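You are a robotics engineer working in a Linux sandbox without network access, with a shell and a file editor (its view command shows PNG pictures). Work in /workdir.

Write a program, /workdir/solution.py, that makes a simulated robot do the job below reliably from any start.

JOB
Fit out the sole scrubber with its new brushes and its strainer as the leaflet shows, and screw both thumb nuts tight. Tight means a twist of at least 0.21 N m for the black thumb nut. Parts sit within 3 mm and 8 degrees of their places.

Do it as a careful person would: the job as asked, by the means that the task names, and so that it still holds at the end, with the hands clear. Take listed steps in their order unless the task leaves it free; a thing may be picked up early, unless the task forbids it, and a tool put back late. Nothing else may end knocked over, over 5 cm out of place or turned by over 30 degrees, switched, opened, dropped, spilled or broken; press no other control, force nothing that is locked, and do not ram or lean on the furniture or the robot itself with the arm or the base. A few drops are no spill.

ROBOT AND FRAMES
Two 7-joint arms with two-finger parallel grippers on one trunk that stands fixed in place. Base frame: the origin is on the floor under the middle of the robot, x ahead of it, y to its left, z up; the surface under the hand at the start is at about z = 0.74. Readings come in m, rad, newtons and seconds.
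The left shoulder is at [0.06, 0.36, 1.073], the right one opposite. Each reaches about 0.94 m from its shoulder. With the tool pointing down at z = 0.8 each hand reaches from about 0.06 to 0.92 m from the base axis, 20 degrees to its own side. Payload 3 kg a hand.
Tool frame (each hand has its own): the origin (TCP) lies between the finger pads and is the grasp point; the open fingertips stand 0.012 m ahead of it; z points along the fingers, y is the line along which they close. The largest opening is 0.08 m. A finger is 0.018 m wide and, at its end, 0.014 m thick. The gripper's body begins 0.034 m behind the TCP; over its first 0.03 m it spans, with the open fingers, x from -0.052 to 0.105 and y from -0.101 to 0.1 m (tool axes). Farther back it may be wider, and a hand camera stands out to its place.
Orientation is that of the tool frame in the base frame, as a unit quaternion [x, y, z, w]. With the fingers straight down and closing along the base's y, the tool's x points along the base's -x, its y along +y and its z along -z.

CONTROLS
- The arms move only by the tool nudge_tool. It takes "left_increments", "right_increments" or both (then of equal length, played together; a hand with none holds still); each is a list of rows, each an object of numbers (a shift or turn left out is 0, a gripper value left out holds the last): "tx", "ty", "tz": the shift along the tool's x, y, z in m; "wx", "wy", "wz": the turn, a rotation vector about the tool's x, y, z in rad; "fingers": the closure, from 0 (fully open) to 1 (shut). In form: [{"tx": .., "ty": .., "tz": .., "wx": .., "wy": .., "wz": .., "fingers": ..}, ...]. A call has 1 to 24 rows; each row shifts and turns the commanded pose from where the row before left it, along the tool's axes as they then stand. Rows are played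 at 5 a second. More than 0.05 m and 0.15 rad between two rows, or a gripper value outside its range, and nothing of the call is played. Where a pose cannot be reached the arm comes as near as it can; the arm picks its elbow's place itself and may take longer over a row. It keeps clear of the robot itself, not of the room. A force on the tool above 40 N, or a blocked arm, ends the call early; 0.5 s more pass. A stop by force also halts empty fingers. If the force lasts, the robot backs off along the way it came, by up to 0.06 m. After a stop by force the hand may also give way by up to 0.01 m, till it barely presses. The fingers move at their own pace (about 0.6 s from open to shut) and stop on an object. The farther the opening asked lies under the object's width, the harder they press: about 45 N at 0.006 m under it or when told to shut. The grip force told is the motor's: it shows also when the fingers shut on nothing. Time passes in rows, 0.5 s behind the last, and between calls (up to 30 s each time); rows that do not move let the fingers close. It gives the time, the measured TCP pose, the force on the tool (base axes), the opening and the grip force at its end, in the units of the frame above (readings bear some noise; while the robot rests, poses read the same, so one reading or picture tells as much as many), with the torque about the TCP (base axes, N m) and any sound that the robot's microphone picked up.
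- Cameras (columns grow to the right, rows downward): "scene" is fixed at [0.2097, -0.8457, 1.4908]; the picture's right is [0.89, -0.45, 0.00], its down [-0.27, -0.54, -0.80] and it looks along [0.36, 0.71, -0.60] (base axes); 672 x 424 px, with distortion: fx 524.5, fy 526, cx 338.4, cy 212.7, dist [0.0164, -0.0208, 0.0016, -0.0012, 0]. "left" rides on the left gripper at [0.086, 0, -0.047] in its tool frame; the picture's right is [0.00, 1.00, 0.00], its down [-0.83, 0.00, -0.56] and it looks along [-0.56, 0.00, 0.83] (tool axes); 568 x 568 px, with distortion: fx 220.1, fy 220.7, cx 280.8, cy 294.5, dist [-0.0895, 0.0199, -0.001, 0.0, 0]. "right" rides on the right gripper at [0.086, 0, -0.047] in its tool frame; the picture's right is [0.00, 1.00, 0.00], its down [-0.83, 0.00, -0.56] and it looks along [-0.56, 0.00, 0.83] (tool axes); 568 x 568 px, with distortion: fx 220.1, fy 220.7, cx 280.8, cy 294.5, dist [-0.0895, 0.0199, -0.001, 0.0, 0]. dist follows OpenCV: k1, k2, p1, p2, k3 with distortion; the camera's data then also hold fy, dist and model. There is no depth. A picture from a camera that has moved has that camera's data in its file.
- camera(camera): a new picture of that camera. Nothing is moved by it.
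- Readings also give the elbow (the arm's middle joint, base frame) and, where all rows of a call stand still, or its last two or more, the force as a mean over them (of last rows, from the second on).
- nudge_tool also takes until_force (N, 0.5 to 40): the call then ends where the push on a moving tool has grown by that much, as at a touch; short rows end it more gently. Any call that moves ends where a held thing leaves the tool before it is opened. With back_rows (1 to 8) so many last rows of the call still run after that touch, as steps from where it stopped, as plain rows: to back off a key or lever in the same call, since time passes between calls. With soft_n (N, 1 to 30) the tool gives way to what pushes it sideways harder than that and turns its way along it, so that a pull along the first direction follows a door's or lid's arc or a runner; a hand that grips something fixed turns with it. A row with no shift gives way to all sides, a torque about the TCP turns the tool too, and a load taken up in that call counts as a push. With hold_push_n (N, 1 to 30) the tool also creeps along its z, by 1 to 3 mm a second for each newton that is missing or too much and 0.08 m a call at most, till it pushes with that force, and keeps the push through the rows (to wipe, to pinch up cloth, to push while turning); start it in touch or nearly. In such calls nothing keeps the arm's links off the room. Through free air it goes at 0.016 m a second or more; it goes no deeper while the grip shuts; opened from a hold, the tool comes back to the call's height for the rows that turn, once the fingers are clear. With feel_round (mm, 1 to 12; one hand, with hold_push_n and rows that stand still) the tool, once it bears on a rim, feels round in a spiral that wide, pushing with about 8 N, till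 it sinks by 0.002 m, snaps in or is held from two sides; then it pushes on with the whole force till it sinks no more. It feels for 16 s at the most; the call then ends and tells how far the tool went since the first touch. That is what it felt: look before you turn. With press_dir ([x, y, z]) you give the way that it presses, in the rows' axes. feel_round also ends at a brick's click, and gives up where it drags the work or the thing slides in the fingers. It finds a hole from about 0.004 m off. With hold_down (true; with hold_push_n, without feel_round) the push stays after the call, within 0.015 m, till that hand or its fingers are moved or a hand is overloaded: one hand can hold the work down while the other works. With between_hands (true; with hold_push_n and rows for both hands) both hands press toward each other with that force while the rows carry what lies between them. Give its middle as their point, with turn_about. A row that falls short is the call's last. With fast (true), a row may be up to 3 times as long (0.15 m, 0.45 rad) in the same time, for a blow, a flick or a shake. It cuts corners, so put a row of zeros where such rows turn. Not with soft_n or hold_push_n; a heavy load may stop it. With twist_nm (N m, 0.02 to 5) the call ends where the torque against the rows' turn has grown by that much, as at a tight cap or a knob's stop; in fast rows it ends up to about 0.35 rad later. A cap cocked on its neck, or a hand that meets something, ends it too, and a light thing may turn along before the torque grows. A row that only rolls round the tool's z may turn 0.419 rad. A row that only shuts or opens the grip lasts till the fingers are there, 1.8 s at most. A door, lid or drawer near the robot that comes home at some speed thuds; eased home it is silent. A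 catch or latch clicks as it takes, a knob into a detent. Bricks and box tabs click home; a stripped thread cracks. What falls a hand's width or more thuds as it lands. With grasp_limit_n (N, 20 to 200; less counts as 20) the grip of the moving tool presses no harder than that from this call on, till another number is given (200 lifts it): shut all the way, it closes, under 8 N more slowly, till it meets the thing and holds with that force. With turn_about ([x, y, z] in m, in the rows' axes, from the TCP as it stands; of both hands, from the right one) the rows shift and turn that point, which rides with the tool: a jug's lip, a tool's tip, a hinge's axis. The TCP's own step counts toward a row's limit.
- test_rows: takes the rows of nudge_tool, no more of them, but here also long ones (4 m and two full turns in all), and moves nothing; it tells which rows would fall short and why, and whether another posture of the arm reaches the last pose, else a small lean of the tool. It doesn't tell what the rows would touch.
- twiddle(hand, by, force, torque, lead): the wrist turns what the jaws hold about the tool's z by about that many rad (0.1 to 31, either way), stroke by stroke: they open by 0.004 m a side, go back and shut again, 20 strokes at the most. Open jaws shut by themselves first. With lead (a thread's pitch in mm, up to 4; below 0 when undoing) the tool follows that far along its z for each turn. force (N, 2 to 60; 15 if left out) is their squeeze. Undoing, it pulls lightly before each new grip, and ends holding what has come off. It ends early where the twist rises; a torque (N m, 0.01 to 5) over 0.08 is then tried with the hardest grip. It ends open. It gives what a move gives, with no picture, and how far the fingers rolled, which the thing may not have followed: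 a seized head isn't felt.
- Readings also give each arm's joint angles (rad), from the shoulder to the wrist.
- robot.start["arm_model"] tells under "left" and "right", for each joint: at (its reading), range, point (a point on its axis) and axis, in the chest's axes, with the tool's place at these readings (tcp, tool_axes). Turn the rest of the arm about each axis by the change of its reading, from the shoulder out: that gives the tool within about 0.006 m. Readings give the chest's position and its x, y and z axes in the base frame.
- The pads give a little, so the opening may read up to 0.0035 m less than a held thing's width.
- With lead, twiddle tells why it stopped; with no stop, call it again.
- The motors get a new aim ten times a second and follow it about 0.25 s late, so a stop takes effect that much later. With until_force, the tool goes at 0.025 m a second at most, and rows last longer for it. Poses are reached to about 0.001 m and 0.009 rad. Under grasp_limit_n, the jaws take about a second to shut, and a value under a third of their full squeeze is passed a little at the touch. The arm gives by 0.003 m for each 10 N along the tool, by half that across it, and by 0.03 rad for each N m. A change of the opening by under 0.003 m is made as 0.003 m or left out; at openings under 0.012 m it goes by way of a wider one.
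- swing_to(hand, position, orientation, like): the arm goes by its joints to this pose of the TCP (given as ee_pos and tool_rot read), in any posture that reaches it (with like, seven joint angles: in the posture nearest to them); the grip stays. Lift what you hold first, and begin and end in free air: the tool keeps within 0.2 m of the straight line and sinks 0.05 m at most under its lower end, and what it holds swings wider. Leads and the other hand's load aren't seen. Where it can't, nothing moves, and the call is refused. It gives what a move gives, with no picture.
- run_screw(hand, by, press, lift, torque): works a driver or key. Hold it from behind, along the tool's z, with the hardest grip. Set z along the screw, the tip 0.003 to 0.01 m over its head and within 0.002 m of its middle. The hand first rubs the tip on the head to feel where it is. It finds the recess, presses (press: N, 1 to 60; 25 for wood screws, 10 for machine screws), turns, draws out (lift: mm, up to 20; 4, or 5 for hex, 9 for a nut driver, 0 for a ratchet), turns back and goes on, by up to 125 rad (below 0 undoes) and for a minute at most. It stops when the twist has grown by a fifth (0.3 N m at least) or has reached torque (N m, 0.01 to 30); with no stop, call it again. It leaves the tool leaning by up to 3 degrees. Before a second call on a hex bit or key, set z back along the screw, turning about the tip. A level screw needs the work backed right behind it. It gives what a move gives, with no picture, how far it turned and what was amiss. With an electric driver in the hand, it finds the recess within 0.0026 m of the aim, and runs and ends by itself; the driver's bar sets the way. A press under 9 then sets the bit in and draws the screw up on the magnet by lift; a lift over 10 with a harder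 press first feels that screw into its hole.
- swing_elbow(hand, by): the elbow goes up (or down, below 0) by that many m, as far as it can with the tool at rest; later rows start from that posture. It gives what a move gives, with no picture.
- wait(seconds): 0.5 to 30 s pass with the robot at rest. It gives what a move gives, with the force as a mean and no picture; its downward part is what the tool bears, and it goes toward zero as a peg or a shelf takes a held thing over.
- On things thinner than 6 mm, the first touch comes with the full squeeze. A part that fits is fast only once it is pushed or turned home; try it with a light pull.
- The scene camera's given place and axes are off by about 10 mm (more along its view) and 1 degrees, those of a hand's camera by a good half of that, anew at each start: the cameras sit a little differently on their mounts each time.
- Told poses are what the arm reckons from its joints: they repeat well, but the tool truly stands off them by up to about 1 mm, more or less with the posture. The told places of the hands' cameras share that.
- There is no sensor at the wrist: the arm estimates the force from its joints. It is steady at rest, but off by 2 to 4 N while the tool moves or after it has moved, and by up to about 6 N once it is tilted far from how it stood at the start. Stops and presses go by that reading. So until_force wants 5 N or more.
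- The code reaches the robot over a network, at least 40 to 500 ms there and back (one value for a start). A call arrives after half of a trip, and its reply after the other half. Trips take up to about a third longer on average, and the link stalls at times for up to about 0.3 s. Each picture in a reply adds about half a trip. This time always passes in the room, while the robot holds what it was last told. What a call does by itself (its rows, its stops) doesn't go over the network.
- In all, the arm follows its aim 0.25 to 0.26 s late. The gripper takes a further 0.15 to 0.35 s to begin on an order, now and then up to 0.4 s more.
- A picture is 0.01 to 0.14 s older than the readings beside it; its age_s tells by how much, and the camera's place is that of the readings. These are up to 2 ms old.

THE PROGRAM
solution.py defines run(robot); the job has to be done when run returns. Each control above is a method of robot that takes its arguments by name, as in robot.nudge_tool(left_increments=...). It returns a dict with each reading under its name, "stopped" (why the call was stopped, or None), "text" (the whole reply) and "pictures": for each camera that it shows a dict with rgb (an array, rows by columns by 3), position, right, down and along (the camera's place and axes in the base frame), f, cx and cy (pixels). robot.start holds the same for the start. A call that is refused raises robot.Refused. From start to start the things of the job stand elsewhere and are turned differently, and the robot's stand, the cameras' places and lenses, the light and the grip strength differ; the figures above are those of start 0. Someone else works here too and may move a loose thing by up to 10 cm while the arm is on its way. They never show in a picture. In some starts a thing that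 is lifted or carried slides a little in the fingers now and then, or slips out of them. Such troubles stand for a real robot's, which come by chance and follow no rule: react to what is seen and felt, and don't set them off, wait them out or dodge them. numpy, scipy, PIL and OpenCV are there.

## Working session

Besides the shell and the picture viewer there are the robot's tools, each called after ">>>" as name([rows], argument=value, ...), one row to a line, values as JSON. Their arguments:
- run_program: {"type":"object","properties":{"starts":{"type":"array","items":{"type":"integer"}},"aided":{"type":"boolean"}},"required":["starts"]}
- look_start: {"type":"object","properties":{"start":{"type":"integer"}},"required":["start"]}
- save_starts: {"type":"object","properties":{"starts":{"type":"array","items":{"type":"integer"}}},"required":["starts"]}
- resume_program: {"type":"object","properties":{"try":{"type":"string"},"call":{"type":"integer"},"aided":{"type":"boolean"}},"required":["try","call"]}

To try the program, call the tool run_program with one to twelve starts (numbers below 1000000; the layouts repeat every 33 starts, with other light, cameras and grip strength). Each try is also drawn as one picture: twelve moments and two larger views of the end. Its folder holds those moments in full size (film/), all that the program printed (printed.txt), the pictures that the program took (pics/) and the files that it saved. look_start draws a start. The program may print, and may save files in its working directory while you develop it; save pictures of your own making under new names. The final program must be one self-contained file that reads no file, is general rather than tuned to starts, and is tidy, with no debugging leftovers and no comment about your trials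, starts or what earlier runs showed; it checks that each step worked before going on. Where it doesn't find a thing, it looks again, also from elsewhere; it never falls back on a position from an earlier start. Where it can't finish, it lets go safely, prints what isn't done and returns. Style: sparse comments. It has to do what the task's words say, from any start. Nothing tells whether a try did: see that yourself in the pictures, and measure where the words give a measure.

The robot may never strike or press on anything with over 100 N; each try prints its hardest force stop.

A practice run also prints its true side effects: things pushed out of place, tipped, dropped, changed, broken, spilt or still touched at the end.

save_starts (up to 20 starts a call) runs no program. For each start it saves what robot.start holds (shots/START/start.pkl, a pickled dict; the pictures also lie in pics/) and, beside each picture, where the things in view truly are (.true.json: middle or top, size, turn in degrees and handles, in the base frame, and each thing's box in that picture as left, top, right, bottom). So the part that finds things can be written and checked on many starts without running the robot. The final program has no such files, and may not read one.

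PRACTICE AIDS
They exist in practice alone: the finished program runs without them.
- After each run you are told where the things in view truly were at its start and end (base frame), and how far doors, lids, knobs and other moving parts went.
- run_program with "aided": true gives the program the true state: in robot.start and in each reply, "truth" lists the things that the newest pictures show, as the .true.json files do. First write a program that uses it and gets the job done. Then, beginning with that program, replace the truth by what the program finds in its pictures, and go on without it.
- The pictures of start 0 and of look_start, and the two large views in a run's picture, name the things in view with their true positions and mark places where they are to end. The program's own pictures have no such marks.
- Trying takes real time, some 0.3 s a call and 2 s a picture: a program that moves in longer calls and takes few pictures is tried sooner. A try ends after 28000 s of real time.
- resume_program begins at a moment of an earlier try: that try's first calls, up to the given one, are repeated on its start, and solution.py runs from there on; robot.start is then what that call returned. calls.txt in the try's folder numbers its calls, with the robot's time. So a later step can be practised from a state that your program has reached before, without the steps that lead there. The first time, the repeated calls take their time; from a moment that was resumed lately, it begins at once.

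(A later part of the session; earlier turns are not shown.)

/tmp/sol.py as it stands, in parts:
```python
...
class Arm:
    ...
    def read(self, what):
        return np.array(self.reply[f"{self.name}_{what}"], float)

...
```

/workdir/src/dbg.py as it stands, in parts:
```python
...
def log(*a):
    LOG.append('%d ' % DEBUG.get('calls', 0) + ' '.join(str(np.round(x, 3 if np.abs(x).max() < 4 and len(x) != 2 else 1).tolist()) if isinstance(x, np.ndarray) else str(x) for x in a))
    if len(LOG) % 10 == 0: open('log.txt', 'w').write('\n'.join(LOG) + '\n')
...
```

>>> run_program(starts=[15,29,0,1,2,4], aided=true)

```text
start 15: the program ran to its end; ended at 1421 s after 552 calls; force stops 0; side effects: none; picture: runs/011_start15/film.png
truly, at the start (base frame, m): splash disc middle [0.624, 0.251, 0.747], turned 8.0 degrees; black brush ring middle [0.481, 0.2, 0.75], turned 29.0 degrees; orange spacer middle [0.746, 0.131, 0.747], turned 74.0 degrees; blue brush ring middle [0.884, 0.404, 0.75], turned 53.0 degrees; orange spacer middle [0.509, 0.113, 0.747], turned -77.0 degrees; white brush ring middle [0.512, 0.312, 0.75], turned 7.0 degrees; clamp flange middle [0.711, 0.348, 0.746], turned 134.0 degrees; red strip brush middle [0.889, 0.494, 0.757], turned 82.0 degrees; splash disc middle [0.497, -0.107, 0.747], turned 63.0 degrees; black brush ring middle [0.859, -0.216, 0.75], turned 21.0 degrees; orange spacer middle [0.759, 0.053, 0.747], turned 160.0 degrees; blue brush ring middle [0.491, -0.273, 0.75], turned 54.0 degrees; orange spacer middle [0.616, -0.154, 0.747], turned -63.0 degrees; white brush ring middle [0.744, -0.198, 0.75], turned 104.0 degrees; clamp flange middle [0.663, -0.283, 0.746], turned 3.0 degrees; red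 strip brush middle [0.779, -0.068, 0.757], turned -63.0 degrees
truly, at the end (base frame, m): splash disc middle [0.635, 0.132, 0.797], turned 66.0 degrees; black brush ring middle [0.635, 0.132, 0.814], turned 40.0 degrees; orange spacer middle [0.635, -0.032, 0.865], turned -121.0 degrees; blue brush ring middle [0.635, 0.132, 0.848], turned 55.0 degrees; white brush ring middle [0.635, 0.132, 0.882], turned 8.0 degrees; clamp flange middle [0.635, 0.132, 0.898], turned 135.0 degrees; red strip brush middle [0.635, 0.075, 0.796], turned 90.0 degrees; splash disc middle [0.636, -0.032, 0.797], turned 75.0 degrees; black brush ring middle [0.636, -0.032, 0.814], turned 23.0 degrees; blue brush ring middle [0.636, -0.032, 0.848], turned 77.0 degrees; orange spacer middle [0.636, -0.032, 0.831], turned -101.0 degrees; white brush ring middle [0.635, -0.032, 0.882], turned 126.0 degrees; clamp flange middle [0.635, -0.032, 0.898], turned 25.0 degrees; red strip brush middle [0.634, 0.025, 0.796], turned -90.0 degrees; drain strainer middle [0.556, 0.05, 0.794], turned -65.0 degrees; black thumb nut middle [0.635, 0.132, 0.914], turned 3.0 degrees

start 29: the program ran to its end; ended at 1222 s after 616 calls; force stops 0; side effects: none; picture: runs/011_start29/film.png
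truly, at the start (base frame, m): splash disc middle [0.371, 0.278, 0.747], turned -117.0 degrees; black brush ring middle [0.628, 0.347, 0.75], turned 177.0 degrees; orange spacer middle [0.781, 0.417, 0.747], turned 35.0 degrees; blue brush ring middle [0.635, 0.143, 0.75], turned -164.0 degrees; orange spacer middle [0.746, 0.181, 0.747], turned -60.0 degrees; white brush ring middle [0.656, 0.252, 0.75], turned -78.0 degrees; clamp flange middle [0.508, 0.201, 0.746], turned -151.0 degrees; red strip brush middle [0.405, 0.037, 0.757], turned 176.0 degrees; splash disc middle [0.517, -0.374, 0.747], turned 35.0 degrees; black brush ring middle [0.797, -0.421, 0.75], turned -107.0 degrees; orange spacer middle [0.626, -0.452, 0.747], turned -102.0 degrees; blue brush ring middle [0.423, -0.514, 0.75], turned -129.0 degrees; orange spacer middle [0.749, -0.278, 0.747], turned 102.0 degrees; white brush ring middle [0.745, -0.517, 0.75], turned 154.0 degrees; clamp flange middle [0.605, -0.264, 0.746], turned -166.0 degrees; red strip brush middle [0.68, -0.346, 0.757], turned 159.0 degrees
truly, at the end (base frame, m): splash disc middle [0.635, 0.032, 0.797], turned -117.0 degrees; black brush ring middle [0.636, 0.032, 0.814], turned 179.0 degrees; orange spacer middle [0.635, 0.032, 0.831], turned 36.0 degrees; blue brush ring middle [0.635, 0.032, 0.848], turned -93.0 degrees; orange spacer middle [0.635, 0.033, 0.865], turned -97.0 degrees; white brush ring middle [0.636, 0.032, 0.882], turned -77.0 degrees; clamp flange middle [0.635, 0.033, 0.898], turned -152.0 degrees; red strip brush middle [0.634, -0.024, 0.796], turned 90.0 degrees; splash disc middle [0.635, -0.132, 0.797], turned 57.0 degrees; black brush ring middle [0.635, -0.132, 0.814], turned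 -85.0 degrees; orange spacer middle [0.635, -0.132, 0.865], turned -81.0 degrees; blue brush ring middle [0.635, -0.132, 0.848], turned -97.0 degrees; orange spacer middle [0.635, -0.132, 0.831], turned 123.0 degrees; white brush ring middle [0.635, -0.132, 0.882], turned 175.0 degrees; clamp flange middle [0.635, -0.132, 0.898], turned 166.0 degrees; red strip brush middle [0.636, -0.074, 0.796], turned 90.0 degrees

start 0: the program ran to its end; ended at 1226 s after 572 calls; force stops 0; side effects: none; picture: runs/011_start0/film.png
truly, at the start (base frame, m): splash disc middle [0.475, 0.186, 0.747], turned -166.0 degrees; black brush ring middle [0.66, 0.307, 0.75], turned 39.0 degrees; orange spacer middle [0.575, 0.18, 0.747], turned 178.0 degrees; blue brush ring middle [0.654, 0.431, 0.75], turned -60.0 degrees; orange spacer middle [0.448, 0.437, 0.747], turned -149.0 degrees; white brush ring middle [0.536, 0.319, 0.75], turned -45.0 degrees; clamp flange middle [0.798, 0.481, 0.746], turned -14.0 degrees; red strip brush middle [0.8, 0.293, 0.757], turned 153.0 degrees; splash disc middle [0.652, -0.458, 0.747], turned 175.0 degrees; black brush ring middle [0.899, -0.299, 0.75], turned -53.0 degrees; orange spacer middle [0.517, -0.221, 0.747], turned -8.0 degrees; blue brush ring middle [0.897, -0.425, 0.75], turned 59.0 degrees; orange spacer middle [0.536, -0.366, 0.747], turned -37.0 degrees; white brush ring middle [0.746, -0.249, 0.75], turned 27.0 degrees; clamp flange middle [0.693, -0.332, 0.746], turned -138.0 degrees; red strip brush middle [0.794, -0.119, 0.757], turned 16.0 degrees
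truly, at the end (base frame, m): splash disc middle [0.685, 0.082, 0.797], turned -153.0 degrees; black brush ring middle [0.685, 0.082, 0.814], turned 40.0 degrees; orange spacer middle [0.685, 0.083, 0.865], turned -140.0 degrees; blue brush ring middle [0.685, 0.082, 0.848], turned -57.0 degrees; orange spacer middle [0.685, 0.082, 0.831], turned -153.0 degrees; white brush ring middle [0.685, 0.082, 0.882], turned -43.0 degrees; clamp flange middle [0.684, 0.082, 0.898], turned -11.0 degrees; red strip brush middle [0.684, 0.026, 0.796], turned 90.0 degrees; splash disc middle [0.685, -0.081, 0.797], turned -166.0 degrees; black brush ring middle [0.685, -0.082, 0.814], turned -38.0 degrees; orange spacer middle [0.685, -0.082, 0.865], turned 13.0 degrees; blue brush ring middle [0.685, -0.082, 0.848], turned 83.0 degrees; orange spacer middle [0.685, -0.082, 0.831], turned -14.0 degrees; white brush ring middle [0.684, -0.082, 0.882], turned 49.0 degrees; clamp flange middle [0.684, -0.082, 0.898], turned -117.0 degrees; red strip brush middle [0.686, -0.025, 0.796], turned 90.0 degrees

start 1: the program ran to its end; ended at 1648 s after 805 calls; force stops 0; side effects: none; picture: runs/011_start1/film.png
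truly, at the start (base frame, m): splash disc middle [0.684, 0.032, 0.747], turned 176.0 degrees; black brush ring middle [0.473, 0.153, 0.75], turned 92.0 degrees; orange spacer middle [0.785, -0.076, 0.747], turned 8.0 degrees; blue brush ring middle [0.512, 0.029, 0.75], turned -40.0 degrees; orange spacer middle [0.631, 0.284, 0.747], turned -126.0 degrees; white brush ring middle [0.658, 0.133, 0.75], turned 54.0 degrees; clamp flange middle [0.773, 0.328, 0.746], turned 12.0 degrees; red strip brush middle [0.792, 0.03, 0.757], turned -165.0 degrees; splash disc middle [0.467, -0.078, 0.747], turned 175.0 degrees; black brush ring middle [0.44, -0.474, 0.75], turned 145.0 degrees; orange spacer middle [0.743, -0.169, 0.747], turned -65.0 degrees; blue brush ring middle [0.594, -0.399, 0.75], turned 143.0 degrees; orange spacer middle [0.806, -0.184, 0.747], turned -96.0 degrees; white brush ring middle [0.665, -0.538, 0.75], turned -52.0 degrees; clamp flange middle [0.772, -0.464, 0.746], turned 1.0 degrees; red strip brush middle [0.703, -0.377, 0.757], turned 125.0 degrees
truly, at the end (base frame, m): splash disc middle [0.635, -0.068, 0.797], turned -103.0 degrees; black brush ring middle [0.635, -0.068, 0.814], turned 105.0 degrees; orange spacer middle [0.635, -0.068, 0.865], turned 75.0 degrees; blue brush ring middle [0.636, -0.067, 0.848], turned -18.0 degrees; orange spacer middle [0.635, -0.068, 0.831], turned -122.0 degrees; white brush ring middle [0.635, -0.068, 0.882], turned 64.0 degrees; clamp flange middle [0.937, 0.23, 0.759], turned 25.0 degrees; red strip brush middle [0.635, -0.124, 0.796], turned -90.0 degrees; splash disc middle [0.635, -0.232, 0.797], turned 173.0 degrees; black brush ring middle [0.635, -0.231, 0.814], turned 157.0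 degrees; orange spacer middle [0.635, -0.232, 0.865], turned 137.0 degrees; blue brush ring middle [0.636, -0.232, 0.848], turned 164.0 degrees; orange spacer middle [0.635, -0.232, 0.831], turned -64.0 degrees; white brush ring middle [0.635, -0.232, 0.882], turned -42.0 degrees; clamp flange middle [0.635, -0.232, 0.898], turned 12.0 degrees; red strip brush middle [0.636, -0.175, 0.796], turned 90.0 degrees

start 2: the program ran to its end; ended at 1649 s after 1026 calls; force stops 0; side effects: none; picture: runs/011_start2/film.png
truly, at the start (base frame, m): splash disc middle [0.558, 0.09, 0.747], turned 126.0 degrees; black brush ring middle [0.716, 0.31, 0.75], turned -178.0 degrees; orange spacer middle [0.442, 0.092, 0.747], turned -83.0 degrees; blue brush ring middle [0.554, 0.351, 0.75], turned 99.0 degrees; orange spacer middle [0.384, 0.198, 0.747], turned 51.0 degrees; white brush ring middle [0.749, 0.217, 0.75], turned -3.0 degrees; clamp flange middle [0.795, 0.111, 0.746], turned 54.0 degrees; red strip brush middle [0.761, -0.021, 0.757], turned -37.0 degrees; splash disc middle [0.403, -0.162, 0.747], turned 39.0 degrees; black brush ring middle [0.79, -0.409, 0.75], turned -105.0 degrees; orange spacer middle [0.652, -0.365, 0.747], turned 95.0 degrees; blue brush ring middle [0.489, -0.517, 0.75], turned 79.0 degrees; orange spacer middle [0.776, -0.159, 0.747], turned -179.0 degrees; white brush ring middle [0.806, -0.5, 0.75], turned 110.0 degrees; clamp flange middle [0.565, -0.385, 0.746], turned -63.0 degrees; red strip brush middle [0.776, -0.307, 0.757], turned 152.0 degrees
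truly, at the end (base frame, m): splash disc middle [0.635, -0.232, 0.797], turned 117.0 degrees; black brush ring middle [0.635, -0.067, 0.814], turned -174.0 degrees; orange spacer middle [0.635, -0.232, 0.831], turned -63.0 degrees; blue brush ring middle [0.635, -0.068, 0.848], turned 96.0 degrees; orange spacer middle [0.635, -0.068, 0.831], turned 63.0 degrees; white brush ring middle [0.635, -0.067, 0.881], turned -1.0 degrees; clamp flange middle [0.635, -0.067, 0.897], turned 64.0 degrees; red strip brush middle [0.635, -0.125, 0.796], turned -91.0 degrees; splash disc middle [0.635, -0.067, 0.797], turned 50.0 degrees; black brush ring middle [0.635, -0.232, 0.814], turned -83.0 degrees; orange spacer middle [0.635, -0.068, 0.864], turned 92.0 degrees; blue brush ring middle [0.635, -0.231, 0.848], turned 101.0 degrees; orange spacer middle [0.635, -0.232, 0.865], turned -128.0 degrees; white brush ring middle [0.635, -0.232, 0.882], turned 122.0 degrees; clamp flange middle [0.635, -0.232, 0.898], turned -21.0 degrees; red strip brush middle [0.634, -0.174, 0.796], turned 90.0 degrees

start 4: the program ran to its end; ended at 1659 s after 736 calls; force stops 0; side effects: none; picture: runs/011_start4/film.png
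truly, at the start (base frame, m): splash disc middle [0.613, 0.389, 0.747], turned 78.0 degrees; black brush ring middle [0.463, 0.53, 0.75], turned 56.0 degrees; orange spacer middle [0.685, 0.306, 0.747], turned -121.0 degrees; blue brush ring middle [0.778, 0.156, 0.75], turned -138.0 degrees; orange spacer middle [0.618, 0.322, 0.747], turned 26.0 degrees; white brush ring middle [0.537, 0.288, 0.75], turned -142.0 degrees; clamp flange middle [0.605, 0.48, 0.746], turned 67.0 degrees; red strip brush middle [0.762, 0.292, 0.757], turned 148.0 degrees; splash disc middle [0.555, -0.304, 0.747], turned 97.0 degrees; black brush ring middle [0.666, -0.242, 0.75], turned -16.0 degrees; orange spacer middle [0.481, -0.274, 0.747], turned -44.0 degrees; blue brush ring middle [0.621, -0.464, 0.75], turned -72.0 degrees; orange spacer middle [0.747, -0.303, 0.747], turned 45.0 degrees; white brush ring middle [0.464, -0.037, 0.75], turned 26.0 degrees; clamp flange middle [0.744, -0.211, 0.746], turned 45.0 degrees; red strip brush middle [0.444, 0.09, 0.757], turned -175.0 degrees
truly, at the end (base frame, m): splash disc middle [0.635, 0.132, 0.797], turned 81.0 degrees; black brush ring middle [0.635, 0.132, 0.814], turned 48.0 degrees; orange spacer middle [0.635, 0.132, 0.865], turned -119.0 degrees; blue brush ring middle [0.635, 0.132, 0.848], turned -108.0 degrees; orange spacer middle [0.635, 0.132, 0.831], turned 30.0 degrees; white brush ring middle [0.635, 0.132, 0.882], turned -115.0 degrees; clamp flange middle [0.635, 0.133, 0.898], turned 62.0 degrees; red strip brush middle [0.636, 0.075, 0.796], turned 90.0 degrees; splash disc middle [0.635, -0.032, 0.797], turned 117.0 degrees; black brush ring middle [0.635, -0.031, 0.814], turned 5.0 degrees;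 orange spacer middle [0.635, -0.032, 0.865], turned -24.0 degrees; blue brush ring middle [0.635, -0.033, 0.848], turned -51.0 degrees; orange spacer middle [0.635, -0.033, 0.831], turned 67.0 degrees; white brush ring middle [0.635, -0.032, 0.882], turned 38.0 degrees; clamp flange middle [0.635, -0.033, 0.898], turned 67.0 degrees; red strip brush middle [0.636, 0.026, 0.796], turned 90.0 degrees
```

```bash
cd /workdir; cat > ev.py <<'EOF'
import sys,re,glob
# print only the unusual lines of the logs
for run in sorted(sum([glob.glob(f'runs/{a}*') for a in sys.argv[1:]],[])):
    print('==',run, open(run+'/printed.txt').read().strip()[-500:]); head=None
    for l in open(run+'/log.txt'):
        l=l.rstrip(); w=l.split()
        if re.match(r'\d+ [a-z]',l) and w[1] not in('cal','survey'):
            head=l
            if 'no plan' in l or l.endswith('Part'): print(l); head=None
            continue
        odd=False
        if w[1]=='look': odd=float(w[2])<0.25
        elif w[1]=='gap': odd=abs(float(w[2]))>2
        elif w[1]=='in': odd='(0, 0)' not in l
        elif w[1]=='body': odd=abs(float(w[-1]))>2
        elif w[1] in('seated','cal','twiddle','SOUND'): odd=w[1]=='twiddle' and 'None' not in l
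        elif w[1]=='survey': odd=int(w[0])>80 or w[2]!=w[4]
        else: odd=True
        if odd:
            if head: print(head); head=None
            print('   ',l[:170])
EOF
python ev.py 011; grep -h SOUND runs/011_*/log.txt | cut -d' ' -f2- | sort | uniq -c
```

```text
== runs/011_start0 
223 black ring right 2.9 [0.899, -0.299, 0.756, 0.0, -0.349, 0.0] [0.686, -0.082, 0.889, 0.175, -0.349, 0.0] Place
    246  in (1.5, 0) False [1.63, 0.764, 1.132, -0.381, -1.979, -0.53] [4.3, 4.6, 2.5]
324 blue ring right 2.8 [0.897, -0.425, 0.756, 0.0, -0.349, 0.0] [0.686, -0.082, 0.889, 0.175, -0.349, 0.0] Place
    347  in (1.5, 0) True [2.0, 0.3, 26.1, 1.4, 1.8, 1.6] [4.3, 5.2, -0.2]
    350  in (-1.5, 0) True [-0.5, -0.4, 29.9, 1.4, -0.2, 1.4] [8.4, 6.9, -1.3]
    353  in (3, 0) True [1.6, 0.3, 27.1, -6.2, -1.9, -1.5] [1.6, 4.8, 1.1]
    356  in (-3, 0) True [-0.7, -0.0, 29.8, 1.4, -2.1, 1.2] [7.8, 5.5, -1.2]
    359  in (0, 1.5) True [-0.5, -0.0, 31.4, -2.7, 8.1, 0.8] [8.3, 4.1, -0.3]
    362  in (0, -1.5) True [-0.4, -0.4, 33.7, -2.8, 3.7, 2.5] [7.2, 3.4, -0.8]
    365  in (4.5, 0) False [2.8, 1.0, -0.5, 4.2, 4.1, -2.8] [0.0, 4.9, 1.7]
517 thumb nut right 0.0 [0.399, -0.331, 0.757, 0.0, 0.0, 0.0] [0.686, -0.082, 0.921, 0.175, 0.0, 0.0] Place
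    540  twiddle the twist at the wrist rose to the torque asked for 7.016 [-0.2, -0.1, -5.5] [-0.28, 0.35, 0.08]
544 thumb nut left 0.3 [0.699, 0.224, 0.757, -0.873, 0.0, -0.0] [0.684, 0.082, 0.921, -0.175, 0.0, -0.0] Place
    567  twiddle the twist at the wrist rose to the torque asked for 4.328 [-0.013, -0.844, -2.77] [-0.25, -0.21, -0.06]
== runs/011_start1 
201 black ring right 0.0 [0.44, -0.474, 0.754, 0.0, 0.0, 0.0] [0.636, -0.232, 0.889, 0.0, 0.0, 0.0] Place
    224  in (1.5, 0) True [1.2, 0.4, 27.1, 0.3, 2.0, 0.0] [-2.1, 0.5, 1.4]
    227  in (-1.5, 0) False [-0.889, 0.068, -0.474, 0.269, -2.0, 0.0] [2.4, 3.7, 0.1]
306 blue ring right 0.0 [0.594, -0.399, 0.754, 0.0, 0.0, 0.0] [0.636, -0.232, 0.889, 0.0, 0.0, 0.0] Place
    318   STOP stopped in row 5 (right hand): the held thing left the tool; the commanded pose is now the measured one
318 travel stopped stopped in row 5 (right hand): the held thing left the tool; the commanded pose is now the measured one [0.594, -0.399, 0.925, -0.21, 0.002, 0.004] [0.636, -0.232, 0.98, 0.0, 0.0, 0.0]
    318  carry stopped stopped in row 5 (right hand): the held thing left the tool; the commanded pose is now the measured one 0.0 [0.594, -0.399, 0.925, -0.21, 0.002, 0.004]
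    357 survey 10 of 10
545 travel stopped the arm fell short [0.649, -0.026, 0.979, -0.172, -0.002, 0.002] [0.634, -0.066, 0.98, -0.175, 0.0, -0.0]
    545  carry stopped the arm fell short 0.0389 [0.649, -0.026, 0.979, -0.172, -0.002, 0.002]
    584 survey 2 of 3
584 clamp flange no plan
    621 survey 2 of 3
621 clamp flange no plan
    621 GIVE UP
621 thumb nut right 0.0 [0.806, -0.339, 0.757, 0.0, 0.0, 0.0] [0.636, -0.232, 0.921, 0.0, 0.0, 0.0] Place
    644  twiddle the twist at the wrist rose to the torque asked for 9.495 [0.4, 0.7, -5.9] [-0.15, 0.15, 0.08]
661 travel stopped the arm fell short [0.628, -0.04, 0.979, -0.176, 0.006, -0.003] [0.634, -0.066, 0.98, -0.175, 0.0, -0.0]
    661  carry stopped the arm fell short 0.0313 [0.628, -0.04, 0.979, -0.176, 0.006, -0.003]
    700 survey 1 of 2
713 travel stopped the arm fell short [0.622, -0.044, 0.98, -0.399, 0.0, 0.0] [0.634, -0.066, 0.98, -0.175, 0.0, -0.0]
    713  carry stopped the arm fell short 0.0313 [0.622, -0.044, 0.98, -0.399, 0.0, 0.0]
    752 survey 1 of 2
765 travel stopped the arm fell short [0.313, 0.347, 0.825, -0.21, -0.003, 0.006] [0.634, -0.066, 0.98, -0.175, 0.0, -0.0]
    765  carry stopped the arm fell short 0.0319 [0.313, 0.347, 0.825, -0.21, -0.003, 0.006]
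774 travel stopped the arm fell short [0.317, 0.346, 0.845, -0.21, 0.007, 0.007] [0.75, 0.12, 0.99, -0.24, 0.0, 0.0]
    804 survey 0 of 2
804 thumb nut no plan
    804 GIVE UP
== runs/011_start15 
498 thumb nut right 0.0 [0.723, -0.317, 0.757, 0.0, 0.0, 0.0] [0.634, -0.032, 0.921, 0.175, 0.0, 0.0] Place
    520  twiddle the twist at the wrist rose to the torque asked for 6.353 [0.3, 0.5, -5.4] [0.05, 0.0, -0.15]
524 thumb nut left 1.4 [0.813, 0.131, 0.757, -0.349, 0.0, -0.0] [0.635, 0.131, 0.921, -0.175, 0.0, -0.0] Place
    547  twiddle the twist at the wrist rose to the torque asked for 4.538 [-0.9, 0.2, -7.3] [-0.1, 0.19, -0.11]
== runs/011_start2 
102 red strip brush right 3.5 [0.759, -0.341, 0.773, 1.084, -0.349, 0.0] [0.599, -0.175, 0.813, -0.005, -0.349, -0.0] Place
    124  in (1.5, 0) True [1.098, -0.271, 3.714, 0.666, 1.349, 2.831] [-1.1, 2.4, 0.7]
    127  in (-1.5, 0) True [0.6, 0.3, 4.7, 1.4, -6.9, -1.3] [7.0, 2.0, -2.5]
    130  in (3, 0) True [1.5, 0.3, 3.6, 2.1, 13.5, -5.6] [1.7, 1.6, 1.7]
    133  in (-3, 0) True [0.4, -0.1, 9.0, -4.7, -14.7, 10.0] [-0.9, 2.8, -0.8]
    136  in (0, 1.5) True [1.1, 1.4, 4.0, 1.8, -0.6, -3.5] [1.0, 0.4, 0.5]
    139  in (0, -1.5) True [0.7, -0.2, 4.1, 2.8, -2.6, 2.5] [6.9, 3.6, -3.2]
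    142  in (4.5, 0) True [2.8, -0.3, 3.6, 1.0, 13.5, 0.7] [-1.8, 3.9, -0.8]
    145  in (-4.5, 0) True [-0.1, -0.3, 9.5, -4.4, -21.0, 7.9] [0.1, 1.8, -2.5]
    148  laid [-0.4, -0.7, 5.0, -1.5, 0.1, -0.9]
    189 survey 18 of 18
214 red strip brush right 0.3 [0.751, -0.035, 0.771, 0.924, 0.0, 0.0] [0.362, -0.02, 0.771, 0.0, 0.0, 0.0] Part
    227  laid [0.6, 0.1, 0.968, 2.0, 0.0, 0.0]
231 red strip brush right 7.1 [0.416, -0.02, 0.772, 0.0, 0.175, 0.0] [0.671, -0.126, 0.812, -0.005, 0.175, -0.0] Place
    253  in (1.5, 0) True [2.0, -0.4, 9.7, -0.4, 3.7, 3.5] [-0.6, 1.7, 0.0]
    256  in (-1.5, 0) True [-1.3, 0.6, -1.4, 0.8, -2.3, -6.4] [-1.3, -0.1, 0.7]
285 splash disc right 0.1 [0.558, 0.09, 0.757, 0.349, 0.0, 0.0] [0.635, -0.233, 0.889, 0.0, 0.0, 0.0] Place
    307  in (1.5, 0) True [1.4, 0.1, 31.0, 1.3, 2.0, -6.0] [-1.3, 0.8, 0.1]
    310  in (-1.5, 0) False [-1.236, 0.469, -0.532, 1.319, -0.004, 4.0] [-0.4, 2.1, -0.1]
340 black ring right 0.0 [0.789, -0.41, 0.754, -0.175, 0.0, -0.0] [0.635, -0.233, 0.889, 0.0, 0.0, 0.0] Place
    363  in (1.5, 0) True [1.2, -0.6, 29.1, 0.1, -4.0, -2.0] [0.3, -0.3, -0.4]
    366  in (-1.5, 0) True [-0.949, 0.533, 0.668, 0.066, 4.0, 0.0] [-1.1, 3.6, -0.2]
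421 blue ring right 0.0 [0.489, -0.517, 0.754, -0.175, 0.0, -0.0] [0.635, -0.233, 0.889, 0.0, 0.0, 0.0] Place
    443  in (1.5, 0) True [0.5, 0.9, 11.7, 0.7, -6.0, 6.0] [-5.8, 5.4, -0.1]
    446  in (-1.5, 0) False [-0.068, 0.876, 1.268, 2.686, -3.996, -2.008] [1.1, 5.7, 2.1]
451 blue ring left 0.0 [0.555, 0.351, 0.754, 0.0, 0.0, 0.0] [0.637, -0.067, 0.889, -0.175, 0.0, -0.0] Place
    474  in (1.5, 0) True [1.3, -0.8, 24.9, 3.7, 6.0, -0.5] [0.1, -1.5, -1.1]
    477  in (-1.5, 0) True [-0.9, 0.6, 28.3, 1.7, -4.2, -1.6] [2.9, -3.6, 0.5]
    480  in (3, 0) False [1.679, -0.478, 0.153, -2.283, 0.352, 3.985] [-1.0, -0.4, 1.0]
485 spacer right 0.4 [0.651, -0.365, 0.755, 0.873, -0.087, 0.0] [0.635, -0.069, 0.889, 0.175, -0.087, 0.0] Place
    508  in (1.5, 0) True [1.5, -0.2, 29.5, -0.8, -4.8, -4.0] [-0.3, 1.1, 0.5]
    511  in (-1.5, 0) False [-1.567, 0.339, 0.268, -0.981, 0.846, 0.48] [2.6, 0.3, 0.4]
516 spacer right 2.2 [0.776, -0.16, 0.756, -0.698, 0.262, -0.0] [0.635, -0.233, 0.889, 0.0, 0.262, 0.0] Place
    538  in (1.5, 0) True [1.5, -1.1, 30.7, -1.5, 1.1, 2.1] [-0.7, 1.4, -0.8]
    541  in (-1.5, 0) True [-1.7, -0.4, 30.7, -2.0, -5.2, -2.1] [-0.4, 0.4, -0.3]
    544  in (3, 0) True [2.6, 0.6, 29.6, -1.5, 3.0, 2.1] [-0.5, -0.9, -0.3]
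    547  in (-3, 0) True [-2.0, 0.2, 30.9, 0.6, 1.1, 2.3] [2.5, 1.5, -0.3]
    550  in (0, 1.5) False [0.1, 1.8, 0.6, 0.3, -5.2, 0.3] [0.2, -1.2, 0.8]
654 thumb nut right 0.0 [0.574, -0.452, 0.757, 0.0, 0.0, 0.0] [0.635, -0.233, 0.921, 0.0, 0.0, 0.0] Place
    677  in (1.5, 0) True [1.6, 1.0, 6.6, 6.0, -2.0, 2.0] [-1.8, 1.8, -1.9]
    680  in (-1.5, 0) True [-1.2, -0.6, 7.4, -4.0, -0.0, -6.0] [-0.7, 1.7, 1.5]
    683  in (3, 0) True [3.3, 0.7, 7.5, 4.1, 6.0, 4.0] [-1.4, -0.5, -0.1]
    686  in (-3, 0) True [-3.2, -1.0, 7.6, -4.0, -2.0, 2.0] [-1.6, -0.5, 0.1]
    689  in (0, 1.5) True [0.8, 1.3, 0.9, 2.1, -4.0, -6.0] [1.7, 0.5, -1.1]
    692  twiddle the twist at the wrist rose to the torque asked for 6.336 [0.2, 1.3, -6.5] [0.04, -0.22, -0.03]
696 thumb nut left 0.1 [0.493, 0.016, 0.757, -0.175, 0.0, -0.0] [0.637, -0.067, 0.921, -0.175, 0.0, -0.0] Place
    709   STOP stopped in row 5 (left hand): the held thing left the tool; the commanded pose is now the measured one
709 travel stopped stopped in row 5 (left hand): the held thing left the tool; the commanded pose is now the measured one [0.494, 0.016, 0.925, -0.382, -0.002, 0.002] [0.637, -0.067, 0.98, -0.175, 0.0, -0.0]
    709  carry stopped stopped in row 5 (left hand): the held thing left the tool; the commanded pose is now the measured one 0.0 [0.494, 0.016, 0.925, -0.382, -0.002, 0.002]
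    748 survey 1 of 1
748 thumb nut left 0.0 [0.511, 0.128, 0.757, -0.175, 0.0, -0.0] [0.637, -0.067, 0.921, -0.175, 0.0, -0.0] Place
    771  in (1.5, 0) True [1.8, 0.2, 5.9, 1.8, 4.3, 3.6] [-0.3, -0.6, 0.8]
    774  in (-1.5, 0) True [-1.7, -0.2, 5.9, 1.8, -2.7, -7.8] [0.5, -1.1, -1.2]
    777  in (3, 0) True [3.5, -0.1, 5.9, -8.2, 4.3, 3.6] [0.3, -1.3, 2.3]
    780  in (-3, 0) True [-3.8, 0.6, 6.0, 1.8, -3.8, 2.3] [1.3, -0.7, -0.5]
    783  in (0, 1.5) True [0.8, 1.7, 6.0, -0.2, 3.6, -4.3] [1.3, -0.7, 1.9]
    786  in (0, -1.5) True [0.1, -2.0, 6.0, -0.2, -7.8, 2.7] [-0.4, -2.7, 0.9]
    789  in (4.5, 0) True [4.2, -0.8, 6.0, -0.2, 2.3, 3.8] [-0.4, -1.6, 0.9]
    792  in (-4.5, 0) True [-4.5, 1.0, 5.9, -0.2, 3.5, -6.3] [0.7, -1.1, 2.0]
    795  laid [-0.8, -0.1, -1.032, 0.276, -3.986, 0.348]
    836 survey 1 of 1
836 thumb nut left 0.0 [0.507, 0.129, 0.757, -0.175, 0.0, -0.0] [0.637, -0.067, 0.921, -0.175, 0.0, -0.0] Place
    847  gap 2.3 [-0.5, 0.3, -0.332, 1.254, 1.964, -0.378]
    851  body [-0.3, 0.3] 0.0008 gap 2.3
    859  in (1.5, 0) True [1.7, 0.1, 6.5, 1.5, 5.6, -4.5] [-0.9, -0.6, 2.3]
    862  in (-1.5, 0) True [-1.6, -0.0, 6.4, -8.5, -3.6, 4.3] [0.1, -2.2, 1.0]
    865  in (3, 0) True [2.8, -0.5, 6.3, 3.5, 3.8, -2.3] [1.4, -1.9, 0.8]
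    868  in (-3, 0) True [-2.9, 0.8, 6.6, -4.5, 3.8, -2.3] [-0.9, 0.0, 0.1]
    871  in (0, 1.5) True [-0.0, 1.0, 6.7, 3.5, -7.6, 4.7] [-0.1, -1.8, 0.3]
    874  in (0, -1.5) True [-0.0, -1.1, 6.5, 5.5, 3.8, -2.3] [0.0, -0.7, 0.9]
    877  in (4.5, 0) True [4.4, -1.1, 6.2, -6.5, -4.2, -1.6] [1.0, -2.6, 0.2]
    880  in (-4.5, 0) True [-5.0, 0.6, 7.0, 3.5, 6.0, -0.5] [0.0, -0.3, 0.6]
    883  laid [1.2, 1.0, -0.732, 0.276, 0.0, 0.0]
    924 survey 1 of 1
924 thumb nut left 0.0 [0.506, 0.133, 0.757, -0.175, 0.0, -0.0] [0.637, -0.067, 0.921, -0.175, 0.0, -0.0] Place
    935  gap 2.6 [0.3, 0.1, -0.4, 1.3, -1.2, 4.3]
    939  body [-0.2, 0.4] 0.0008 gap 2.6
    947  in (1.5, 0) True [1.1, -0.5, 6.4, -2.5, 0.5, 6.0] [0.5, -0.8, 1.8]
    950  in (-1.5, 0) True [-1.5, 0.5, 6.4, 5.4, 1.8, -2.2] [1.5, -1.2, 0.2]
    953  in (3, 0) True [2.7, -0.5, 6.6, -2.5, -4.3, -3.6] [-1.1, 0.5, 1.5]
    956  in (-3, 0) True [-2.6, 0.5, 6.3, -2.5, 2.7, 7.8] [0.3, -1.8, 1.3]
    959  in (0, 1.5) True [-0.5, 0.9, 6.5, 5.4, -4.3, -3.7] [-0.6, -1.6, 0.7]
    962  in (0, -1.5) True [-0.7, -1.1, 6.4, -0.6, 3.8, -2.3] [-0.2, -2.1, 0.6]
    965  in (4.5, 0) True [4.9, -0.6, 6.5, -0.5, -4.3, -3.6] [0.0, -1.2, 1.4]
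    968  in (-4.5, 0) True [-4.6, 0.7, 6.7, -0.5, 2.7, 7.8] [1.8, -1.4, 1.9]
    971  laid [0.3, -0.6, -0.6, -1.7, -4.2, -1.6]
    1012 survey 1 of 1
1012 thumb nut left 0.0 [0.505, 0.134, 0.757, -0.175, 0.0, -0.0] [0.637, -0.067, 0.921, -0.175, 0.0, -0.0] Place
    1023  gap 3.3 [0.9, 0.2, -0.3, 5.2, 0.7, 3.9]
    1025 GIVE UP
== runs/011_start29 
274 spacer left 0.0 [0.782, 0.418, 0.754, 0.0, 0.0, 0.0] [0.636, 0.034, 0.889, -0.175, 0.0, -0.0] Place
    297  in (1.5, 0) True [0.234, -0.951, 3.078, 1.882, 0.0, 0.0] [-4.3, -2.9, 1.2]
    300  in (-1.5, 0) True [0.1, -0.8, 3.7, -0.1, -6.5, -5.5] [-0.6, 0.8, 1.0]
    303  in (3, 0) True [0.7, -1.6, 3.7, -6.1, 6.0, -0.5] [-7.0, -1.0, 2.3]
    306  in (-3, 0) True [-0.2, -0.8, 2.8, -0.1, -8.1, -1.3] [-0.6, -4.6, 2.6]
311 blue ring right 0.0 [0.423, -0.514, 0.754, -0.175, 0.0, -0.0] [0.635, -0.132, 0.889, 0.175, 0.0, 0.0] Place
    334  in (1.5, 0) True [0.9, 0.2, 26.0, 1.3, -2.0, -0.2] [-1.4, -0.1, -1.7]
    337  in (-1.5, 0) True [-0.543, 0.103, -0.008, 1.331, -1.992, -0.176] [-0.4, 1.1, -1.6]
342 blue ring left 0.5 [0.636, 0.144, 0.754, -1.222, 0.0, -0.0] [0.636, 0.034, 0.889, -0.175, 0.0, -0.0] Place
    365  in (1.5, 0) True [1.3, -0.4, 29.8, 5.8, 0.0, 0.0] [-3.8, -0.1, 1.6]
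    368  in (-1.5, 0) True [-0.3, 0.3, 28.1, -2.1, 0.0, 0.0] [-1.9, -1.3, 1.4]
    371  in (3, 0) True [1.3, -0.4, 30.1, -0.1, 6.0, -0.5] [-6.4, -1.2, 0.4]
    374  in (-3, 0) False [-1.7, -0.1, -0.1, -0.1, -4.5, -5.6] [-0.2, -3.5, 2.9]
379 spacer right 0.0 [0.626, -0.452, 0.754, 0.0, 0.0, 0.0] [0.635, -0.132, 0.889, 0.175, 0.0, 0.0] Place
    402  in (1.5, 0) True [1.3, 0.4, 28.7, -6.3, 10.0, 0.8] [-5.3, -1.3, 0.6]
    405  in (-1.5, 0) True [-0.7, 0.2, 26.3, 3.7, -4.0, -0.4] [-0.6, -0.9, -1.2]
    408  in (3, 0) True [1.2, -0.0, 28.6, -4.3, 2.0, 0.2] [-5.3, -1.4, 0.2]
    411  in (-3, 0) False [-1.653, -0.542, 0.392, 3.681, 0.0, 0.0] [-1.4, -1.9, -2.4]
540 thumb nut left 0.0 [0.751, 0.24, 0.757, 0.0, 0.0, 0.0] [0.636, 0.034, 0.921, -0.175, 0.0, -0.0] Place
    563  in (1.5, 0) True [1.9, 0.3, 7.0, -5.2, -1.5, 6.2] [-1.0, 0.7, 2.0]
    566  in (-1.5, 0) True [-2.0, 0.4, 6.7, 4.8, -4.5, -5.6] [-0.4, 0.3, 1.6]
    569  in (3, 0) True [2.9, -0.8, 6.6, -5.2, 4.0, -0.4] [-1.9, 1.8, 1.4]
    572  in (-3, 0) True [-2.4, 0.7, 6.6, 4.8, 4.0, -0.3] [-1.3, 0.9, 0.5]
    575  in (0, 1.5) True [-0.3, 1.3, 6.7, -3.2, -5.6, 4.5] [-1.1, 0.5, 0.5]
    578  in (0, -1.5) True [0.205, -1.274, 0.078, -1.194, -2.345, -3.809] [-1.2, 0.4, 1.0]
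    581  twiddle the twist at the wrist rose to the torque asked for 4.73 [-1.3, -1.2, -6.7] [0.06, -0.04, 0.05]
585 thumb nut right 0.0 [0.4, -0.243, 0.757, 0.0, 0.0, 0.0] [0.635, -0.132, 0.921, 0.175, 0.0, 0.0] Place
    608  in (1.5, 0) True [0.5, 0.7, 1.1, 5.3, 4.5, -5.6] [-0.3, 1.7, -1.1]
    611  twiddle the twist at the wrist rose to the torque asked for 5.812 [-0.0, -0.0, -7.2] [-0.12, -0.3, 0.01]
== runs/011_start4 
77 strainer left 19.0 [0.809, 0.003, 0.767, -2.967, 0.524, -0.0] [0.559, 0.05, 0.807, -2.618, 0.524, -0.0] Place
    100  in (1.5, 0) True [-0.9, -0.8, 9.4, 2.9, 5.5, -4.0] [1.7, 1.3, 1.0]
    103  in (-1.5, 0) True [0.6, 0.1, 9.0, 4.0, -4.5, 2.1] [-0.5, -1.4, 0.4]
    106  in (3, 0) True [-1.9, -1.2, 10.0, -4.6, 4.0, -0.0] [1.0, -1.2, 2.3]
    109  in (-3, 0) True [2.0, 1.3, 9.6, 1.9, 4.6, -0.3] [-0.2, -0.9, -0.1]
    112  in (0, 1.5) True [0.9, -1.2, 9.9, 4.9, -1.3, 5.4] [0.9, -1.2, 0.6]
    115  in (0, -1.5) True [-0.9, 1.3, 0.2, -6.2, -1.6, -4.1] [3.0, -3.0, -0.5]
120 red strip brush left 2.1 [0.783, 0.323, 0.773, 1.005, 0.175, 0.0] [0.673, 0.076, 0.813, 0.003, 0.175, 0.0] Place
    143  in (1.5, 0) True [1.1, -0.9, 8.6, 5.2, -4.3, -1.3] [-0.5, -1.1, -0.1]
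    146  in (-1.5, 0) True [-0.7, 0.1, 8.0, -2.6, 3.7, 2.0] [0.6, -2.8, -1.4]
    149  in (3, 0) True [2.4, 0.9, 9.5, -2.9, -4.3, -2.0] [-1.0, -1.1, -0.3]
    152  in (-3, 0) True [-2.5, 0.1, 8.5, 5.2, -4.3, -1.3] [1.5, -1.6, -0.9]
    155  in (0, 1.5) True [-0.3, 0.1, 6.7, -1.1, -0.3, -3.9] [2.1, -5.1, -1.7]
    158  in (0, -1.5) True [0.607, 0.002, -0.702, -1.079, -0.273, -3.87] [0.0, -1.5, 0.1]
163 red strip brush right 8.1 [0.442, 0.125, 0.773, 1.65, 0.175, 0.0] [0.671, 0.024, 0.813, 0.001, 0.175, 0.0] Place
    186  in (1.5, 0) True [1.7, 1.0, 9.7, 1.4, 5.7, 2.2] [-1.9, -0.2, 2.2]
    189  in (-1.5, 0) True [-0.7, -1.1, 10.0, 1.4, 3.7, 2.2] [0.4, -1.4, 0.3]
    192  in (3, 0) True [2.9, 0.3, 9.8, -1.2, -4.3, -4.0] [1.3, -1.4, 1.3]
    195  in (-3, 0) True [-2.8, 0.1, 8.5, 3.6, 7.7, 4.4] [-0.5, -0.7, -1.0]
    198  in (0, 1.5) True [0.28, 1.377, -1.05, -2.66, -2.268, 1.848] [-0.8, -0.4, 1.6]
203 splash disc left 0.0 [0.615, 0.389, 0.757, 0.0, 0.0, 0.0] [0.637, 0.133, 0.889, -0.175, 0.0, -0.0] Place
    226  in (1.5, 0) True [1.4, -0.4, 30.2, 0.1, 2.3, 3.8] [0.3, -1.6, -0.5]
    229  in (-1.5, 0) True [-1.2, -0.1, 13.2, -1.9, -0.5, -6.0] [-2.1, -3.7, -1.2]
    232  in (3, 0) True [-1.1, -0.7, 17.1, -3.9, 10.3, 3.1] [-0.9, -0.7, -1.4]
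    235  in (-3, 0) False [-2.244, -0.141, -0.022, -3.924, 0.0, 0.0] [2.8, -3.2, 0.6]
314 spacer left 0.0 [0.62, 0.322, 0.754, 0.0, 0.0, 0.0] [0.637, 0.133, 0.889, -0.175, 0.0, -0.0] Place
    336  in (1.5, 0) True [1.1, -0.3, 28.1, -1.5, 0.2, 2.0] [0.5, -2.5, -1.0]
    339  in (-1.5, 0) False [-1.0, -0.7, 0.6, 4.5, -6.0, 0.5] [3.1, -2.5, 1.7]
467 white ring left 0.1 [0.539, 0.288, 0.754, -0.349, 0.0, -0.0] [0.637, 0.133, 0.889, -0.175, 0.0, -0.0] Place
    490  in (1.5, 0) True [-0.5, -0.6, 14.6, 2.9, 8.0, -0.7] [-7.2, -2.6, 0.7]
    493  in (-1.5, 0) True [-0.5, -0.4, 5.7, 0.9, -6.2, -1.5] [-5.9, -3.1, -1.0]
    496  in (3, 0) True [1.1, -0.7, 8.8, -3.0, 6.0, -0.5] [-0.7, -1.3, -2.3]
    499  in (-3, 0) True [-0.1, -0.7, 10.1, -3.0, -4.3, -3.6] [1.6, -2.0, -1.4]
    502  in (0, 1.5) True [0.3, -0.1, 8.9, 2.9, -0.2, -2.0] [1.1, -6.5, -2.2]
    505  in (0, -1.5) False [0.1, -0.7, 0.6, -5.0, -3.6, 4.3] [3.3, -2.6, -0.2]
510 white ring right 0.1 [0.467, -0.037, 0.754, 0.175, 0.0, 0.0] [0.635, -0.033, 0.889, 0.175, 0.0, 0.0] Place
    533  in (1.5, 0) True [1.1, -0.5, 30.0, -3.1, -0.2, 2.0] [-0.2, -0.4, 0.2]
    536  in (-1.5, 0) False [-1.0, 0.6, -0.3, 6.9, -3.6, -4.3] [-1.2, 2.0, 0.0]
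591 thumb nut left 1.7 [0.848, 0.441, 0.757, 0.0, 0.0, 0.0] [0.637, 0.133, 0.921, -0.175, 0.0, -0.0] Place
    614  twiddle the twist at the wrist rose to the torque asked for 4.346 [-1.7, -0.7, -5.4] [0.23, 0.2, 0.23]
618 thumb nut right 2.2 [0.809, -0.089, 0.757, 0.175, 0.0, 0.0] [0.635, -0.033, 0.921, 0.175, 0.0, 0.0] Place
    642  in (1.5, 0) True [1.3, 0.9, 8.2, 3.2, -2.0, -0.2] [-0.6, -0.4, 0.2]
    645  in (-1.5, 0) True [-1.2, -1.1, 8.8, -4.8, 4.5, -5.6] [0.2, -1.1, 1.3]
    648  in (3, 0) True [2.6, 1.0, 8.9, 3.2, -2.0, -0.2] [0.2, -0.2, 0.0]
    651  in (-3, 0) True [-2.5, -0.3, 8.9, -6.8, -2.0, -0.2] [0.7, 0.1, 0.7]
    654  in (0, 1.5) True [-0.8, 1.2, 8.8, 1.2, 0.0, 0.0] [0.9, -0.7, -0.2]
    657  in (0, -1.5) True [0.7, -1.0, 8.9, 1.2, 0.0, 0.0] [0.4, -0.7, 0.6]
    660  in (4.5, 0) True [4.4, 0.7, 8.9, 1.2, 0.0, 0.0] [0.6, 0.0, 1.6]
    663  in (-4.5, 0) True [-5.1, -0.8, 9.0, 1.2, 0.0, 0.0] [-0.2, -1.1, 0.8]
    666  laid [-0.5, 0.3, 1.578, 3.709, 0.0, 0.0]
    707 survey 1 of 1
707 thumb nut right 2.2 [0.809, -0.089, 0.757, 0.175, 0.0, 0.0] [0.635, -0.033, 0.921, 0.175, 0.0, 0.0] Place
    731  twiddle the twist at the wrist rose to the torque asked for 6.964 [-0.4, 0.5, -8.7] [0.07, 0.13, 0.1]
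      3   SOUND heard: thud
```

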